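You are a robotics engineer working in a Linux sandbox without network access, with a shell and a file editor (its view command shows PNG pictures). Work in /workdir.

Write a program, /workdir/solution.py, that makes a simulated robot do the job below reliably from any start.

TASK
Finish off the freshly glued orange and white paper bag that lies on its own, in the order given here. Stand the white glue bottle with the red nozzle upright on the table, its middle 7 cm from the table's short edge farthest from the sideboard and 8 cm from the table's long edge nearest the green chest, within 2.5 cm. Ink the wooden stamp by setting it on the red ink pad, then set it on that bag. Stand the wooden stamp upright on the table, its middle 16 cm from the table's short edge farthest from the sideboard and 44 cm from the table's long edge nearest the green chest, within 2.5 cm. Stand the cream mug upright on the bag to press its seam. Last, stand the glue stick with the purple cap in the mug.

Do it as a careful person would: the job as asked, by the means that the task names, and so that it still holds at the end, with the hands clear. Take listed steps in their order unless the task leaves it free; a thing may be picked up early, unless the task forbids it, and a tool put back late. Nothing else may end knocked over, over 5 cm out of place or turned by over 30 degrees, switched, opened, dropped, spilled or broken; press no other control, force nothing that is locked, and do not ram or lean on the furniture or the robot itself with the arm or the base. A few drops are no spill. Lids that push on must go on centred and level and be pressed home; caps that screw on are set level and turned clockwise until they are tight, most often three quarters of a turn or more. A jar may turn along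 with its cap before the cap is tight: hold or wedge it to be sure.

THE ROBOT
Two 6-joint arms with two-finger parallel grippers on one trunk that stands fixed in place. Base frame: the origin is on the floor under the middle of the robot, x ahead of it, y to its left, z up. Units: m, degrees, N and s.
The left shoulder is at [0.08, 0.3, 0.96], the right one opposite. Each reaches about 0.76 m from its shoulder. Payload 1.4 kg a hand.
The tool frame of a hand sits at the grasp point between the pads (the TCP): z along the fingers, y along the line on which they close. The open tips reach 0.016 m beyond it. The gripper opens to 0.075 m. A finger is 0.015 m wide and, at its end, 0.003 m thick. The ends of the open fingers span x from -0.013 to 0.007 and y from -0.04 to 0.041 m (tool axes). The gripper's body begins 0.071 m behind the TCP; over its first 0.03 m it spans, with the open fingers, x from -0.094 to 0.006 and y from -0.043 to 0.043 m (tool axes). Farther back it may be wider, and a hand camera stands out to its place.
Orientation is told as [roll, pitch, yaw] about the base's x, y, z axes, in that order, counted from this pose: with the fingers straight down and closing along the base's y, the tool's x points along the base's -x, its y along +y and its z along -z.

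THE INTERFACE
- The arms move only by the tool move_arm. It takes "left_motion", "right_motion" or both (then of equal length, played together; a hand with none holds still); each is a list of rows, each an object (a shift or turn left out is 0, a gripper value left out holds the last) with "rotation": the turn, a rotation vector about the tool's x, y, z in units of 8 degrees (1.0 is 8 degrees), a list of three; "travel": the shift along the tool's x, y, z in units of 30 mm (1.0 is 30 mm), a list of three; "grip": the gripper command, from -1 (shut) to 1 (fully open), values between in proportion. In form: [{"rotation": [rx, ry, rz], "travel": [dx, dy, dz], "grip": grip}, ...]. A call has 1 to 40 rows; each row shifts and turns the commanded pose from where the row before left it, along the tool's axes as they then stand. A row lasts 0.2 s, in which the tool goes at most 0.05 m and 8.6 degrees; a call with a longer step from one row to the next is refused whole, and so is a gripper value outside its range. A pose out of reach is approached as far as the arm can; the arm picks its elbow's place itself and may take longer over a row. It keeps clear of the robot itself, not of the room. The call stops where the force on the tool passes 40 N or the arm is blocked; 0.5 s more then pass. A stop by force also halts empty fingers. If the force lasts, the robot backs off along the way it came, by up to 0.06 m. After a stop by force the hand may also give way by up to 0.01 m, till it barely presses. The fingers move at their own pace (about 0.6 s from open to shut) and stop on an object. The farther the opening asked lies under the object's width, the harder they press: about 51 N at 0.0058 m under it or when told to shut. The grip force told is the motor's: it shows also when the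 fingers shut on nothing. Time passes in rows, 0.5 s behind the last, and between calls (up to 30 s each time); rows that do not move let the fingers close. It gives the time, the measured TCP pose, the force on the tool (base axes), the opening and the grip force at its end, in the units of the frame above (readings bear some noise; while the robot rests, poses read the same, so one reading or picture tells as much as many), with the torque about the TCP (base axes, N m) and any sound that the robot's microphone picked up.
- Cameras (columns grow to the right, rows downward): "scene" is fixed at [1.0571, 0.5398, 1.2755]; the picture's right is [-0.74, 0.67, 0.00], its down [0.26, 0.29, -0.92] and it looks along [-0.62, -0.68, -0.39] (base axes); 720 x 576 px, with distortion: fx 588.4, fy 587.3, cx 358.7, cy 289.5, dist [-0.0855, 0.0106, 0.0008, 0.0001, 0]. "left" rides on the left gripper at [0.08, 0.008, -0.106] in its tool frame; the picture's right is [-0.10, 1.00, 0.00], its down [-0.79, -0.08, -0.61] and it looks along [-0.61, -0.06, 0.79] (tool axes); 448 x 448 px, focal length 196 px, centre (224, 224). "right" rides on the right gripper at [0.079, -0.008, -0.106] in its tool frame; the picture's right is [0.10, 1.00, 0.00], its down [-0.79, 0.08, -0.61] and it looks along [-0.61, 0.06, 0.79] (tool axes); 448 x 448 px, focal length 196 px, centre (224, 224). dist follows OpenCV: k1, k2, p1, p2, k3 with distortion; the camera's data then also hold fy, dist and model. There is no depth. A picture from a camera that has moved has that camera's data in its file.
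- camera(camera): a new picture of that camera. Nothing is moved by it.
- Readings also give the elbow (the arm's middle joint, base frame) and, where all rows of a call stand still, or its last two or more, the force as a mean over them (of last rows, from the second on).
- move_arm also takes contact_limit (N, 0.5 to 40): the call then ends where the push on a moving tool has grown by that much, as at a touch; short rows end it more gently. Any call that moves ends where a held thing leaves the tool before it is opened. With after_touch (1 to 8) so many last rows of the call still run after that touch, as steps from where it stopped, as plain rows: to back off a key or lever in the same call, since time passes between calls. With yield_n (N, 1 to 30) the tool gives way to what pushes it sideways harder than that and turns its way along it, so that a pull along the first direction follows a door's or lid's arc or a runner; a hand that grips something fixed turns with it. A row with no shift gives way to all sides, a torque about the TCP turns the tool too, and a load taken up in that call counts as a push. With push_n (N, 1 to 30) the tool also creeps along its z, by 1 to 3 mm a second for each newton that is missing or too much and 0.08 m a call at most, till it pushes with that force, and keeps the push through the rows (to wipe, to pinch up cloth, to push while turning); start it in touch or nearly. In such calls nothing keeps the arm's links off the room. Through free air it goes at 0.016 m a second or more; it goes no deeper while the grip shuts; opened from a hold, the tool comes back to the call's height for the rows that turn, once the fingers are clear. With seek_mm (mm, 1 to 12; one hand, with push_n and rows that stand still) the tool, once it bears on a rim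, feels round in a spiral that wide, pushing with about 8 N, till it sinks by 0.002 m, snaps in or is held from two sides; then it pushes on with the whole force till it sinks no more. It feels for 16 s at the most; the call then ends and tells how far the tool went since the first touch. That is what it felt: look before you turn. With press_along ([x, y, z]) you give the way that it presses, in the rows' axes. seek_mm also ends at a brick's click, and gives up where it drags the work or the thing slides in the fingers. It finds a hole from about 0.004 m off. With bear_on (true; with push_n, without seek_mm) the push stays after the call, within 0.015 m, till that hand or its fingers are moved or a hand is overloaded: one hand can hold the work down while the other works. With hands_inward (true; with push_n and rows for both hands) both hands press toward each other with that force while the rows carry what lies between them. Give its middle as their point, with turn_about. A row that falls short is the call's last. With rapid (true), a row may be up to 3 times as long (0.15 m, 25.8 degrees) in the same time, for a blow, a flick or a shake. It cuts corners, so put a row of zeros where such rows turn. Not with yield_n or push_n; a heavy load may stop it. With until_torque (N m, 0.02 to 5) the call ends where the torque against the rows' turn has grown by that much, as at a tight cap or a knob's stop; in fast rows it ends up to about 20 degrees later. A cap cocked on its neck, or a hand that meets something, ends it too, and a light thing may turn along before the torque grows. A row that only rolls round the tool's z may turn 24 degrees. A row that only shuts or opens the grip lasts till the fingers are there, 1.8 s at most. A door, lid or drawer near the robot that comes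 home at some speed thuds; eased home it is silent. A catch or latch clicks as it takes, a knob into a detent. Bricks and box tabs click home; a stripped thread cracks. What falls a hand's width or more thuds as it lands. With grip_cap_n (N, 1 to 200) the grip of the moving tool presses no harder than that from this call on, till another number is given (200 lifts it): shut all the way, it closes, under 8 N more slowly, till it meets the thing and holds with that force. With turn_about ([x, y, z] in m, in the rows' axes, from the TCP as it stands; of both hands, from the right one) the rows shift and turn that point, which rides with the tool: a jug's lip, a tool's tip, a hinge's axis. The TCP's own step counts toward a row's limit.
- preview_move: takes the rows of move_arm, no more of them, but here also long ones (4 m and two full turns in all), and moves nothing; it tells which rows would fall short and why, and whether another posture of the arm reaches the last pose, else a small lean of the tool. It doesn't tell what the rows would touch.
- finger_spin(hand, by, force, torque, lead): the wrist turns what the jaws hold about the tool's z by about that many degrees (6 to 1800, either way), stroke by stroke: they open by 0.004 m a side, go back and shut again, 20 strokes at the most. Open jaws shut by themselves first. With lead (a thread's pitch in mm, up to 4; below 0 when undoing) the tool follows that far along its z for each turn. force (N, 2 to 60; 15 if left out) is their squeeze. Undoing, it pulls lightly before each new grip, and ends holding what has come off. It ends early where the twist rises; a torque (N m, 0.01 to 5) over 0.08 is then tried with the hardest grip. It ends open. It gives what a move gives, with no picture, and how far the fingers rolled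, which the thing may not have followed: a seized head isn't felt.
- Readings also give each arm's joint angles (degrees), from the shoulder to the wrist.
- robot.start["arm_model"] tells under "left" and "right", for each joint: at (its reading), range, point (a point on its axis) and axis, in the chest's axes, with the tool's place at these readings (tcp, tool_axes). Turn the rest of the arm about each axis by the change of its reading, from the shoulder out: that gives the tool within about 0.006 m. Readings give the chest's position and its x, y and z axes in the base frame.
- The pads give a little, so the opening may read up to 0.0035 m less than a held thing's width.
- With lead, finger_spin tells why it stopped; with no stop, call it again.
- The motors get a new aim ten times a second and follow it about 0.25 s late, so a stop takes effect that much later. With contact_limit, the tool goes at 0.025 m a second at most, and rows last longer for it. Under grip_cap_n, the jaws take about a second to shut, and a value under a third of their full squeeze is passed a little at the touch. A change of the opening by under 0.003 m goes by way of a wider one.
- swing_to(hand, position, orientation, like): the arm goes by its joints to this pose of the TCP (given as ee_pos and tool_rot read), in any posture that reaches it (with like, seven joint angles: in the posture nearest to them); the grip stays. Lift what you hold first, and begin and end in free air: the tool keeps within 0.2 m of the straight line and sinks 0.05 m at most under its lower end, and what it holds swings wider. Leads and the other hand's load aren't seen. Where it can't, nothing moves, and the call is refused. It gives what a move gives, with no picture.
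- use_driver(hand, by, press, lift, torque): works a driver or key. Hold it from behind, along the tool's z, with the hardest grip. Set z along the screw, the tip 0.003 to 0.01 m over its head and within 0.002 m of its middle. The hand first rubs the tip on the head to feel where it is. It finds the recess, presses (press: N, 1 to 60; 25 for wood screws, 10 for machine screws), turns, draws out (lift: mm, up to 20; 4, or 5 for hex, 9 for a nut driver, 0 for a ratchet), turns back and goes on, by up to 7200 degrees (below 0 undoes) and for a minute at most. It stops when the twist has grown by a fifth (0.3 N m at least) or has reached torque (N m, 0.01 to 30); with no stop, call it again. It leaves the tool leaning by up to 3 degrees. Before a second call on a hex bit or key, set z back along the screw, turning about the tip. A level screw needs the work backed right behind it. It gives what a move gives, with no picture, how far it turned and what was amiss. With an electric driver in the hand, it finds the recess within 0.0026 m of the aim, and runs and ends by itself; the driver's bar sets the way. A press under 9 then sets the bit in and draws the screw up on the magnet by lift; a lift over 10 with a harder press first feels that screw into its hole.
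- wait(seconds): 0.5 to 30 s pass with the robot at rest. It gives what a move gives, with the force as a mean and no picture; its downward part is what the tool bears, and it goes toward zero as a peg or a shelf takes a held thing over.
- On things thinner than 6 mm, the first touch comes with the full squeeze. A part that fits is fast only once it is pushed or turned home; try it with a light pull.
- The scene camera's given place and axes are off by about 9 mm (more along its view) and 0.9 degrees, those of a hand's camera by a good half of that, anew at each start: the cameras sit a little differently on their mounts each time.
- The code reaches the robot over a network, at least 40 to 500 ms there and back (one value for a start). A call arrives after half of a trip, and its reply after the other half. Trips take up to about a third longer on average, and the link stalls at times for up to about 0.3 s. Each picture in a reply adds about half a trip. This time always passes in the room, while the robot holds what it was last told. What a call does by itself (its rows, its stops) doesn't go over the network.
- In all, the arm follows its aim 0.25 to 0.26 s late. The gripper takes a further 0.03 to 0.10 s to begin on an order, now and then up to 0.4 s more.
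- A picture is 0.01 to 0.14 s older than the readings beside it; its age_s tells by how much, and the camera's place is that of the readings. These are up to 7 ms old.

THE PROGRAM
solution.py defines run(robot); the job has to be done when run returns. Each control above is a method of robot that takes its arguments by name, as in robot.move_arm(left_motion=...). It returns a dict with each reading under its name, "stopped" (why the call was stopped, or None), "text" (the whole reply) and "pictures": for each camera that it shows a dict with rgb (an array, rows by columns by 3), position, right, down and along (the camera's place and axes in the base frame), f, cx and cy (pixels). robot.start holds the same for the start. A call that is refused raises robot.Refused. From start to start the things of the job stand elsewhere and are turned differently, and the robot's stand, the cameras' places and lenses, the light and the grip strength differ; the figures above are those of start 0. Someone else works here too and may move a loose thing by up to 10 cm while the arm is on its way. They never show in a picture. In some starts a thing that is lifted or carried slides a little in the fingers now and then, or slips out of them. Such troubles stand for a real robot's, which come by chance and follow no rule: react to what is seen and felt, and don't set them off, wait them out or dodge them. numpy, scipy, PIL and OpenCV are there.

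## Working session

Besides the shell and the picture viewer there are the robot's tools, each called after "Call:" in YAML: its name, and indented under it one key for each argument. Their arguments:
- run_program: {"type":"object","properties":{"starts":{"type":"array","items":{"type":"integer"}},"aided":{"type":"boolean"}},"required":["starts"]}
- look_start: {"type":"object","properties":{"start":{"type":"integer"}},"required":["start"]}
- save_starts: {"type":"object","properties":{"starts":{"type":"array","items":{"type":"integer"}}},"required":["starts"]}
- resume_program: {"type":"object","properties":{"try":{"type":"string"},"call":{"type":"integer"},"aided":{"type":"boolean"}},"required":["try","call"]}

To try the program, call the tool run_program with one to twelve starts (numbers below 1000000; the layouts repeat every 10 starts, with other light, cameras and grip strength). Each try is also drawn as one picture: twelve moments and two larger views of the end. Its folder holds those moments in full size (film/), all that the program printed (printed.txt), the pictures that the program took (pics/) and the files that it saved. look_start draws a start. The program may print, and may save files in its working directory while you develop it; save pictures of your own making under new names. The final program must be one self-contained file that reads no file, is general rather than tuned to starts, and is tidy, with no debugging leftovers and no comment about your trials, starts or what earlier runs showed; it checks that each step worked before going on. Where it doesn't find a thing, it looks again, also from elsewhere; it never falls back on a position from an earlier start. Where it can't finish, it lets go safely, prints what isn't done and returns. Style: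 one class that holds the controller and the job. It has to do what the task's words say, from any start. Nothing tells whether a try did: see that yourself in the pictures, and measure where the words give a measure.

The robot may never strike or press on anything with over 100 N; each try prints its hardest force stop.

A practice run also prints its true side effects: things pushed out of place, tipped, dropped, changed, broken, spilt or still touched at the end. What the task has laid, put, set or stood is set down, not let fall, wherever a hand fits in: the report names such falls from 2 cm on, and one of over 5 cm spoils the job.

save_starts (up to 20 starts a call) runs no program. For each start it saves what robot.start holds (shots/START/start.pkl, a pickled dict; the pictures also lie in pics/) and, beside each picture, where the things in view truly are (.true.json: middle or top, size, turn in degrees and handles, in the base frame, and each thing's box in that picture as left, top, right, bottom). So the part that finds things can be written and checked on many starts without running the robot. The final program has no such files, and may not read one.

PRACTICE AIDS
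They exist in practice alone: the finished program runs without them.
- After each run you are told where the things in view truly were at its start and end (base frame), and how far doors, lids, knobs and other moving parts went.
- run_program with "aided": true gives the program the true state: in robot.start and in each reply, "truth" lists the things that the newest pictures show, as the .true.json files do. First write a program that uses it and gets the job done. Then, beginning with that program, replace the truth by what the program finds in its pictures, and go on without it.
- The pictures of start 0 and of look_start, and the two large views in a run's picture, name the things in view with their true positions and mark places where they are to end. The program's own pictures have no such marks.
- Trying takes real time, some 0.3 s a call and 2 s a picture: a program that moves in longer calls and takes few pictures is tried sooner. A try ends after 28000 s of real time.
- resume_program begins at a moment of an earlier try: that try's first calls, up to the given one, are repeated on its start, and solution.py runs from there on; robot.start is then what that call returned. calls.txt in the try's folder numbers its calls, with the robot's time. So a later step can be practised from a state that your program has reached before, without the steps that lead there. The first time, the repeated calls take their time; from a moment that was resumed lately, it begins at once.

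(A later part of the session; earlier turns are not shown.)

```bash
cd /workdir; cat dev/p3.py
```

```text
    # ------------------------------------------------------------------ finding things

    def colour(self, view, name):
        """How much each pixel looks like the named material (0 to 1); "shades" is for finding edges."""
        if not view.colours:
            level = np.log(self.balanced(view) + 6)
            red, yellow = level[..., 0] - level[..., 1], level[..., 1] - level[..., 2]
            view.colours["shades"] = np.stack([level.max(-1), 2 * red, 2 * yellow], -1)
        if name not in view.colours:
            light, red, yellow = np.moveaxis(view.colours["shades"] / (1, 2, 2), -1, 0)

            def band(values, low, high, soft=0.06):
                return np.clip(np.minimum(values - low, high - values) / soft + 0.5, 0, 1)

            def white():
                pale = np.maximum(band(yellow, 0.09, 0.7) * band(light, 3.6, 9, 0.3), band(light, 4.95, 9, 0.25))
                return band(red, -0.1, 0.17) * band(yellow, -0.08, 0.7) * pale

            view.colours[name] = {
                "white": white,
                "pale": lambda: band(red, -0.07, 0.19) * band(yellow, -0.14, 0.4) * band(light, 3.6, 9, 0.6),
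                "cream": lambda: band(red, -0.02, 0.23) * band(yellow, -0.06, 0.44) * band(light, 3.5, 9, 0.3)
                * np.maximum(band(yellow, 0.1, 9), 0.6 * band(light, 5.45, 9, 0.1)),
                "wood": lambda: band(red, 0.18, 0.53) * band(yellow, 0.25, 0.76),
                "purple": lambda: band(red, 0.08, 0.65) * band(yellow, -1, -0.2, 0.1),
                "red": lambda: band(red, 0.65, 9, 0.2) * band(yellow, -0.25, 0.4),
                "ink": lambda: band(red, 0.29, 1.5, 0.1) * band(yellow, -0.04, 0.21),
                "paper": lambda: np.maximum(white(), band(red, 0.05, 0.75) * band(yellow, 0.2, 9)),
                "steel": lambda: band(red, -0.08, 0.3) * band(yellow, -0.08, 0.36) * band(light, 0, 4.7, 0.6),
            }[name]().astype(np.float32)
        return view.colours[name]

    def unhidden(self, view, thing, pose):
        """The view's free pixels, less the thing's labels and where other known things stand in front of it."""
        eye = view.pose[:3, 3]
        own_eye = self.apply(np.linalg.inv(pose), eye)[0]
        labels = [label for label in thing.labels if (own_eye - label.corners[0]) @ label.facing > 0]
        hidden = self.silhouette(view, labels, pose)
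        distance = np.linalg.norm(own_eye - thing.middle)
        for other in self.things.values() if thing.name in self.things else ():
            if other is thing or other.pose is None or other.flat or other.missing:
                continue
            nested = "mug" in (thing.name, other.name) and np.linalg.norm((pose - other.pose)[:2, 3]) < 0.035
            nearer = np.linalg.norm(self.apply(other.pose, other.middle)[0] - eye) < distance
            if thing.flat or nested or nearer:
                cover = cv2.dilate(self.silhouette(view, other.parts, other.pose), np.ones((3, 3)))
                if nested and other.name == "mug" and not thing.flat:
                    cover &= 1 - self.silhouette(view, [Record(corners=other.parts[0].rings[4])], other.pose)
                hidden |= cover
        return view.free * (1 - hidden)

    def colour_groups(self, view, thing, pose):
        """The thing's parts by colour, the nearest first; those without a colour count as nearest of all."""
        def distance(parts):
            return np.linalg.norm(self.apply(pose, parts[0].corners.mean(0)) - view.pose[:3, 3]) * bool(parts[0].colour)

        colours = dict.fromkeys(part.colour for part in thing.parts)
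        return sorted(([part for part in thing.parts if part.colour == colour] for colour in colours), key=distance)

    def part_outline(self, view, part, pose):
        """Evenly spaced points on a part's outline: in space, in the picture, and their outward normals."""
        corners = self.apply(pose, part.corners)
        pixels, depth = self.project(view, corners)
        if depth.min() < 0.01:
            return (), (), ()
        hull = cv2.convexHull(pixels.astype(np.float32), returnPoints=False)[:, 0]
        sides = pixels[np.roll(hull, -1)] - pixels[hull]
        lengths = np.linalg.norm(sides, axis=1) + 1e-9
        marks = np.arange(0.5, lengths.sum(), max(2.5, lengths.sum() / 150))
        side = np.searchsorted(np.cumsum(lengths), marks)
        share = ((np.cumsum(lengths)[side] - marks) / lengths[side])[:, None]
        points = share * corners[hull[side]] + (1 - share) * corners[np.roll(hull, -1)[side]]
        return points, self.project(view, points)[0], sides[side, ::-1] * (1, -1) / lengths[side, None]

    def outline(self, view, thing, pose, free):
        """What shows of the outline of each of the thing's colours: points, pixels, normals and the colour."""
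        covered, found = np.zeros_like(free, np.float32), []
        for parts in self.colour_groups(view, thing, pose):
            covered = np.maximum(covered, self.silhouette(view, parts, pose))
            for part in parts if parts[0].colour else ():
                points, pixels, normals = self.part_outline(view, part, pose)
                if len(points):
                    beside = pixels[:, None] + normals[:, None] * np.array([[2.0], [-2.0]])
                    keep = (self.sample(covered, beside)[:, 0] < 0.5) & (self.sample(free, beside).min(1) > 0.9)
                    if keep.any():
                        found.append((points[keep], pixels[keep], normals[keep], part.colour))
        return found

    def edge_profiles(self, view, pixels, normals, colour, reach):
        """At half-pixel steps along each normal: how much the picture looks like the rim of that material."""
        steps = np.arange(-reach - 4, reach + 4.1, 0.5)
        places = pixels[:, None] + normals[:, None] * steps[:, None]
        inside = self.sample(np.ones_like(view.free), places) > 0.99
        along = normals[:, None, ::-1] * (1, -1)
        shades = sum(self.sample(self.colour(view, "shades"), places + k * along) for k in (-1, 0, 1)) / 3
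        member = cv2.blur(self.sample(self.colour(view, colour), places), (5, 1))
        change = np.linalg.norm(shades[:, 9:-7] - shades[:, 7:-9], axis=-1) * inside[:, 11:-5] * inside[:, 5:-11]
        return steps[8:-8], change / (change + 0.15) * (0.1 + member[:, 3:-13]) * (1 - 0.5 * member[:, 13:-3]), change

    def nearest_edges(self, view, part, distance, pivot):
        """For a part's outline points: how they move with the part, the gap to an edge, its weight and tolerance."""
        points, pixels, normals, colour = part
        span = int(np.clip(distance * view.focal[0] / np.median(self.project(view, points)[1]), 2, 24))
        steps, profiles, contrast = self.edge_profiles(view, pixels, normals, colour, span)
        best = np.clip((profiles * np.exp(-0.5 * (steps / span) ** 2)).argmax(1), 2, len(steps) - 3)
        around = best[:, None] + np.arange(-2, 3)
        sharp = np.take_along_axis(contrast, around, 1) ** 3 + 1e-12
        slope = np.stack([((self.project(view, points + 1e-4 * axis)[0] - pixels) * normals).sum(1)
                          for axis in np.eye(3)], 1) / 1e-4
        gaps = (steps[around] * sharp).sum(1) / sharp.sum(1)
        return ((slope[:, None] @ self.point_motion(points, pivot))[:, 0], gaps,
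                profiles[np.arange(len(best)), best] ** 2, np.full(len(best), 0.6 + 0.2 * span))

    def fit(self, thing, pose, views, spread, reach=0.008, frame=None):
        """Moves the thing's outline onto the edges in the views, and tells how well it then agrees with them.

        spread tells how far it may have to shift along and turn about the axes of frame.
        """
        frame = self.pose(pose[:3, 3]) if frame is None else frame
        start, spread, change = pose, np.array(spread), np.zeros(6)
        frees = [self.unhidden(view, thing, pose) for view in views]
        for distance in np.geomspace(reach, 0.0015, 6):
            pivot = self.apply(frame, change[:3])[0]
            edges = [self.nearest_edges(view, part, distance, pivot)
                     for view, free in zip(views, frees) for part in self.outline(view, thing, pose, free)]
            if not edges:
                return start, None
            rows, gaps, weights, tolerance = map(np.concatenate, zip(*edges))
            rows, step = rows @ np.kron(np.eye(2), frame[:3, :3]), np.zeros(6)
            for widening in (3, 2, 1, 1, 1):
                trust = weights / (1 + ((gaps - rows @ step) / (widening * tolerance)) ** 2) ** 2 / tolerance ** 2
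                step = np.linalg.solve(rows.T @ (rows * trust[:, None]) + np.diag(spread ** -2.0),
                                       rows.T @ (trust * gaps) - change / spread ** 2)
            change += step
            pose = frame @ self.pose(change[:3], change[3:]) @ np.linalg.inv(frame) @ start
        return pose, self.agreement(thing, pose, views)

    def colour_areas(self, view, thing, pose, free):
        """For each of the thing's colours of which a fair share shows: the pixels that should have it."""
        for parts in self.colour_groups(view, thing, pose):
            whole = self.silhouette(view, parts, pose)
            area, free = whole * free, (1 - whole) * free
            if parts[0].colour and area.sum() > max(8, 0.3 * whole.sum() * (parts[0] is not thing.parts[0])):
                yield parts[0].colour, area

    def agreement(self, thing, pose, views):
        """How well the thing at this pose agrees with the views (0 to 1); None if too little of it shows."""
        rims, matches = [], {part.colour: [(0.7, 2)] for part in thing.parts if part.colour}
        for view in views:
            free = self.unhidden(view, thing, pose)
            edges = [self.edge_profiles(view, pixels, normals, colour, 1)[1].max(1)
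                     for _, pixels, normals, colour in self.outline(view, thing, pose, free)]
            if sum(map(len, edges)) >= 12:
                edges = np.concatenate(edges)
                rims.append((np.clip(edges / 0.35, 0, 1).mean(), np.sqrt(len(edges))))
                for colour, area in self.colour_areas(view, thing, pose, free):
                    matches[colour].append(((area * self.colour(view, colour)).sum() / area.sum(), np.sqrt(area.sum())))

        def mean(pairs):
            return np.average([value for value, _ in pairs], weights=[weight for _, weight in pairs])

        return mean(rims) * np.prod([mean(pairs) for pairs in matches.values()]) ** (1 / len(matches)) if rims else None

    def shows(self, view, thing, pose):
        """Whether the view would show enough of the thing at this pose to judge by."""
        sight = view.pose[:3, 3] - pose[:3, 3]
        if thing.flat and sight[2] < 0.28 * np.linalg.norm(sight):
            return False
        pixels = self.project(view, self.apply(pose, thing.surface[::5]))[0]
        return self.sample(self.unhidden(view, thing, pose), pixels[None]).mean() > 0.3

    def confirmed(self, thing, pose, views):
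        """Whether two views each show the thing at this pose; one alone cannot tell near from far."""
        return sum(self.shows(view, thing, pose) and (self.agreement(thing, pose, [view]) or 0) > 0.75 * thing.sure
                   for view in views) >= 2

    def colour_votes(self, views, colour, points):
        """For points (n x m x 3): the share of the views in which each has that colour."""
        votes, seen = 0, 0.3
        for view in views:
            pixels = self.project(view, points.astype(np.float32))[0]
            free = self.sample(view.free, pixels)
            votes, seen = votes + free * self.sample(self.colour(view, colour), pixels), seen + free
        return votes / seen

    def colour_score(self, thing, poses, views):
        """How well the thing's colours agree with the views in each pose, and stop at its sides."""
        score = np.prod([self.colour_votes(views, colour, self.apply(poses, points)).mean(1)
                         for colour, points in thing.probes.items()], 0) ** (1 / len(thing.probes))
        return score * (1 - (1 if thing.flat else 0.5) * self.surrounded(thing, poses, views))

    def surrounded(self, thing, poses, views):
        """How much of the thing's own colour lies all round it in each pose."""
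        return self.colour_votes(views, thing.parts[0].colour, self.apply(poses, thing.surround)).mean(1)

    def ground(self, points):
        """The height of the table, or of the pad or the bag, under these points."""
        heights = np.full(points.shape[:-1], TABLE_TOP)
        for thing in self.things.values():
            if thing.flat and thing.pose is not None:
                local = self.apply(np.linalg.inv(thing.pose), points)
                heights[(np.abs(local[..., :2]) < thing.surface.max(0)[:2]).all(-1)] = thing.pose[2, 3]
        return heights

    def within(self, thing, radius):
        """The cloth's grid cells within radius of the thing's last place, or all if it has not been seen yet."""
        if thing.pose is None:
            return self.on_cloth
        return self.on_cloth & (np.linalg.norm((GRID - self.apply(thing.pose, thing.key))[..., :2], axis=-1) < radius)

    def candidates(self, thing, views, radius):
        """The resting poses, within radius of its last place, in which the thing's colours fit the views best."""
        places = GRID[::3, ::3].astype(float)
        if not thing.flat:
            places[..., 2] = self.ground(places)
        allowed = self.within(thing, radius)[::3, ::3]
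        girth = np.ptp(thing.parts[-1].corners if len(thing.probes) > 1 else thing.surface, axis=0)[:2].min()
        beside = max(0.005, girth / 7) * np.array(list(itertools.product(range(-2, 3), range(-2, 3), [0])))

        def best_tries(rest, spots, turns, count):
            turned = self.pose(turn=turns[:, None] * UP) @ rest
            turned = self.shifted(turned, -self.apply(turned, thing.key)[:, 0] * (1, 1, 0))
            tries = (self.pose(spots.reshape(-1, 1, 3)) @ turned).reshape(-1, 4, 4)
            scores, middles = self.colour_score(thing, tries, views), self.apply(tries, thing.middle)[:, 0]
            for _ in range(count):
                best = scores.argmax()
                yield scores[best], tries[best], spots.reshape(-1, 3)[best // len(turns)], turns[best % len(turns)]
                scores[np.linalg.norm(middles - middles[best], axis=1) < max(0.02, girth / 2)] = 0

        found, turns = [], np.radians(np.arange(0, 180 if thing.flat else 360, 12))
        for rest in thing.rests:
            votes = self.colour_votes(views, thing.parts[-1].colour, places + self.apply(rest, thing.key)[0, 2] * UP)
            votes = self.blur(votes, girth / (12 * CELL)) - 0.7 * self.blur(votes, girth / (3 * CELL))
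            peaks = allowed & (votes == cv2.dilate(votes, np.ones((5, 5)))) & (votes > 0.02)
            if peaks.any():
                spots = places[peaks][np.argsort(-votes[peaks])[:14], None] + beside
                for _, _, spot, turn in best_tries(rest, spots, turns, 4):
                    found += best_tries(rest, spot + 0.4 * beside, turn + np.radians([-8, -4, 0, 4, 8]), 1)
        found.sort(key=lambda entry: -entry[0])
        return [pose for score, pose, _, _ in found[:5] if score > 0.6 * found[0][0]]

    def guesses(self, thing):
        """Where a thing that was seen before may well be: under its last place, and the stick also in the mug."""
        if thing.pose is None or thing.flat:
            return [] if thing.pose is None else [thing.pose]
        points = self.apply(thing.pose, thing.surface)
        poses = [self.shifted(thing.pose, (self.ground(points) - points[:, 2]).max() * UP)]
        mug = self.things["mug"].pose
        if thing.name == "glue stick" and np.linalg.norm((mug - thing.pose)[:2, 3]) < 0.15:
            floor = mug @ self.pose(MUG_FLOOR * UP)
            leaning = self.pose((-0.024, 0, 0.006), (0, 0.5, 0))
            poses += [floor, *(floor @ self.pose(turn=np.radians(np.arange(0, 360, 45))[:, None] * UP) @ leaning)]
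        return poses

    def fit_resting(self, thing, pose, views, turn=0.3):
        """Fits a thing that rests on the table or on something flat; one that lies may also lie askew."""
        standing = [0.01, 0.01, 0.0007, 0.003, 0.003, 0.001 if thing.round else turn]
        return self.fit(thing, pose, views, standing if pose[2, 2] > 0.99 else [0.01, 0.01, 0.002, 0.03, 0.03, turn])

    def may_rest(self, thing, pose):
        return -0.004 < self.apply(pose, thing.surface)[:, 2].min() - TABLE_TOP < CLUTTER_HEIGHT

    def pierces_mug(self, thing, pose):
        """Whether the thing at this pose would pass through the mug's wall."""
        mug = self.things["mug"]
        if thing is mug or thing.flat or mug.missing:
            return False
        core = self.apply(np.linalg.inv(mug.pose) @ pose, np.linspace(0.015 * UP, thing.key, 20))
        return self.distance(mug.tree, core).min() < 0.005

    def find_handle(self, mug, pose, views):
        """The mug turned so that its handle lies on the most edges."""
        handle = Record(parts=[Record(colour=None, corners=mug.parts[0].corners)] + mug.parts[1:])
        frees = [self.unhidden(view, mug, pose) for view in views]

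        def evidence(turned):
            return sum((np.clip(self.edge_profiles(view, pixels, normals, colour, 2)[1].max(1), 0, 0.5) - 0.22).sum()
                       for view, free in zip(views, frees)
                       for _, pixels, normals, colour in self.outline(view, handle, turned, free))

        return max(pose @ self.pose(turn=np.radians(np.arange(0, 360, 9))[:, None] * UP), key=evidence)

    def settle(self, thing, starts, views):
        """The poses in which the thing could rest that fits from these starts lead to, with their agreement."""
        fits = [self.fit_resting(thing, pose, views) for pose in starts]
        if thing.flat:
            fits = [fit for fit in fits if self.surrounded(thing, fit[0][None], views) < 0.4]
        elif thing.pose is not None and len(views) > 1:  # it may have come to rest on top of other things
            loose = [self.fit(thing, pose, views, [0.01] * 3 + [0.15] * 3, 0.012) for pose in starts]
            fits += [(pose, 0.9 * quality) for pose, quality in loose if quality and self.may_rest(thing, pose)]
        return [fit for fit in fits if fit[1] and not self.pierces_mug(thing, fit[0])]

    def search(self, thing, views, radius):
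        """The confirmed pose that agrees best with the views, and how well; else the best hint, and 0."""
        fits = self.settle(thing, self.candidates(thing, views, radius) + self.guesses(thing), views)
        for view in views:  # what is hidden in most views may be plain in one
            if all(quality < thing.sure + 0.05 for _, quality in fits):
                fits += self.settle(thing, self.candidates(thing, [view], radius)[:3], views)
        fits.sort(key=lambda fit: -fit[1])
        for pose, quality in fits:
            if self.confirmed(thing, pose, views):
                if thing.name == "mug":
                    pose = self.fit(thing, self.find_handle(thing, pose, views), views,
                                    [0.003, 0.003, 0.001, 0.01, 0.01, 0.2], 0.004)[0]
                return pose, quality
        return fits[0][0] if fits else None, 0

    # ------------------------------------------------------------------ the table

    def map_cloth(self, views):
        """Notes where bare cloth was seen, and the region that it spans."""
        self.cloth = np.max([self.plan_view(view).cloth for view in views], 0) > 0
        solid = cv2.morphologyEx(np.uint8(self.cloth), cv2.MORPH_OPEN, np.ones((9, 9)))
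        if not solid.any():
            raise RuntimeError("I do not see the table")
        bounds = cv2.fillConvexPoly(solid, cv2.convexHull(cv2.findNonZero(solid)), 1)
        self.on_cloth = cv2.dilate(bounds, np.ones((21, 21))) > 0

    def find_table(self, views, work):
        """The table's corner by the work: x along the short edge, y along the long edge by the chest.

        The cloth hangs down, so an edge is only taken from cameras that look at it from above the table.
        None if the views do not show both edges.
        """
        plans = [self.plan_view(view) for view in views]
        cells = [(GRID[plan.whole][::3, :2], GRID[plan.seen & ~plan.whole][::3, :2]) for plan in plans]

        def edge(direction):
            inward = np.array([np.cos(direction), np.sin(direction)])
            bins = work[:2] @ inward + np.arange(-0.5, 0, 0.001)
            cloth, bare = np.zeros((2, len(bins) - 1))
            for view, (inside, outside) in zip(views, cells):
                visible = bins[1:] < view.pose[:2, 3] @ inward - 0.005
                for total, points in ((cloth, inside), (bare, outside)):
                    close = np.linalg.norm(points - work[:2], axis=1) < 0.5
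                    total += visible * np.histogram(points[close] @ inward, bins)[0]
            window = np.ones(8)
            within = np.convolve(cloth, window)[7:]
            beyond = np.convolve(cloth, window)[:-7]
            score = np.minimum(within - 2 * beyond, np.convolve(bare, window)[:-7]) - 0.3 * (np.cumsum(cloth) - beyond)
            return score.max(), bins[score.argmax()], inward

        def corner(direction):
            return np.sqrt(max(edge(direction)[0], 0) * max(edge(direction + np.pi / 2)[0], 0))

        direction = max(np.radians(np.arange(-135, 135, 3)), key=corner)
        for step in (0.5, 0.1):
            direction = max(direction + np.radians(np.arange(-5, 6) * step), key=corner)
        edges = edge(direction), edge(direction + np.pi / 2)
        if min(score for score, _, _ in edges) < 40:
            return None
        place = sum((offset - EDGE_ROUNDING) * inward for _, offset, inward in edges)
        return self.pose(np.r_[place, TABLE_TOP], direction * UP)

    def map_clutter(self):
        """Takes whatever covers the cloth, apart from the job's things, to be a low obstacle."""
        covered = self.on_cloth & (self.apply(np.linalg.inv(self.table), GRID)[..., :2] > 0.02).all(-1) & ~self.cloth
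        for thing in self.things.values():
            cells = (self.apply(thing.pose, thing.surface) - GRID[0, 0])[:, 1::-1] / CELL
            footprint = cv2.fillConvexPoly(np.zeros(covered.shape, np.uint8), cv2.convexHull(np.int32(cells)), 1)
            beneath = cv2.dilate(footprint, np.ones((11, 11))) > 0
            covered &= ~beneath
            if not thing.flat:
                self.cloth |= footprint > 0
        covered = cv2.morphologyEx(np.uint8(covered), cv2.MORPH_OPEN, np.ones((9, 9)))
        inner = cv2.erode(covered, np.ones((7, 7)))[::3, ::3] > 0
        self.clutter = np.concatenate([GRID[::3, ::3][inner] + height * UP for height in (0.008, CLUTTER_HEIGHT)])
```

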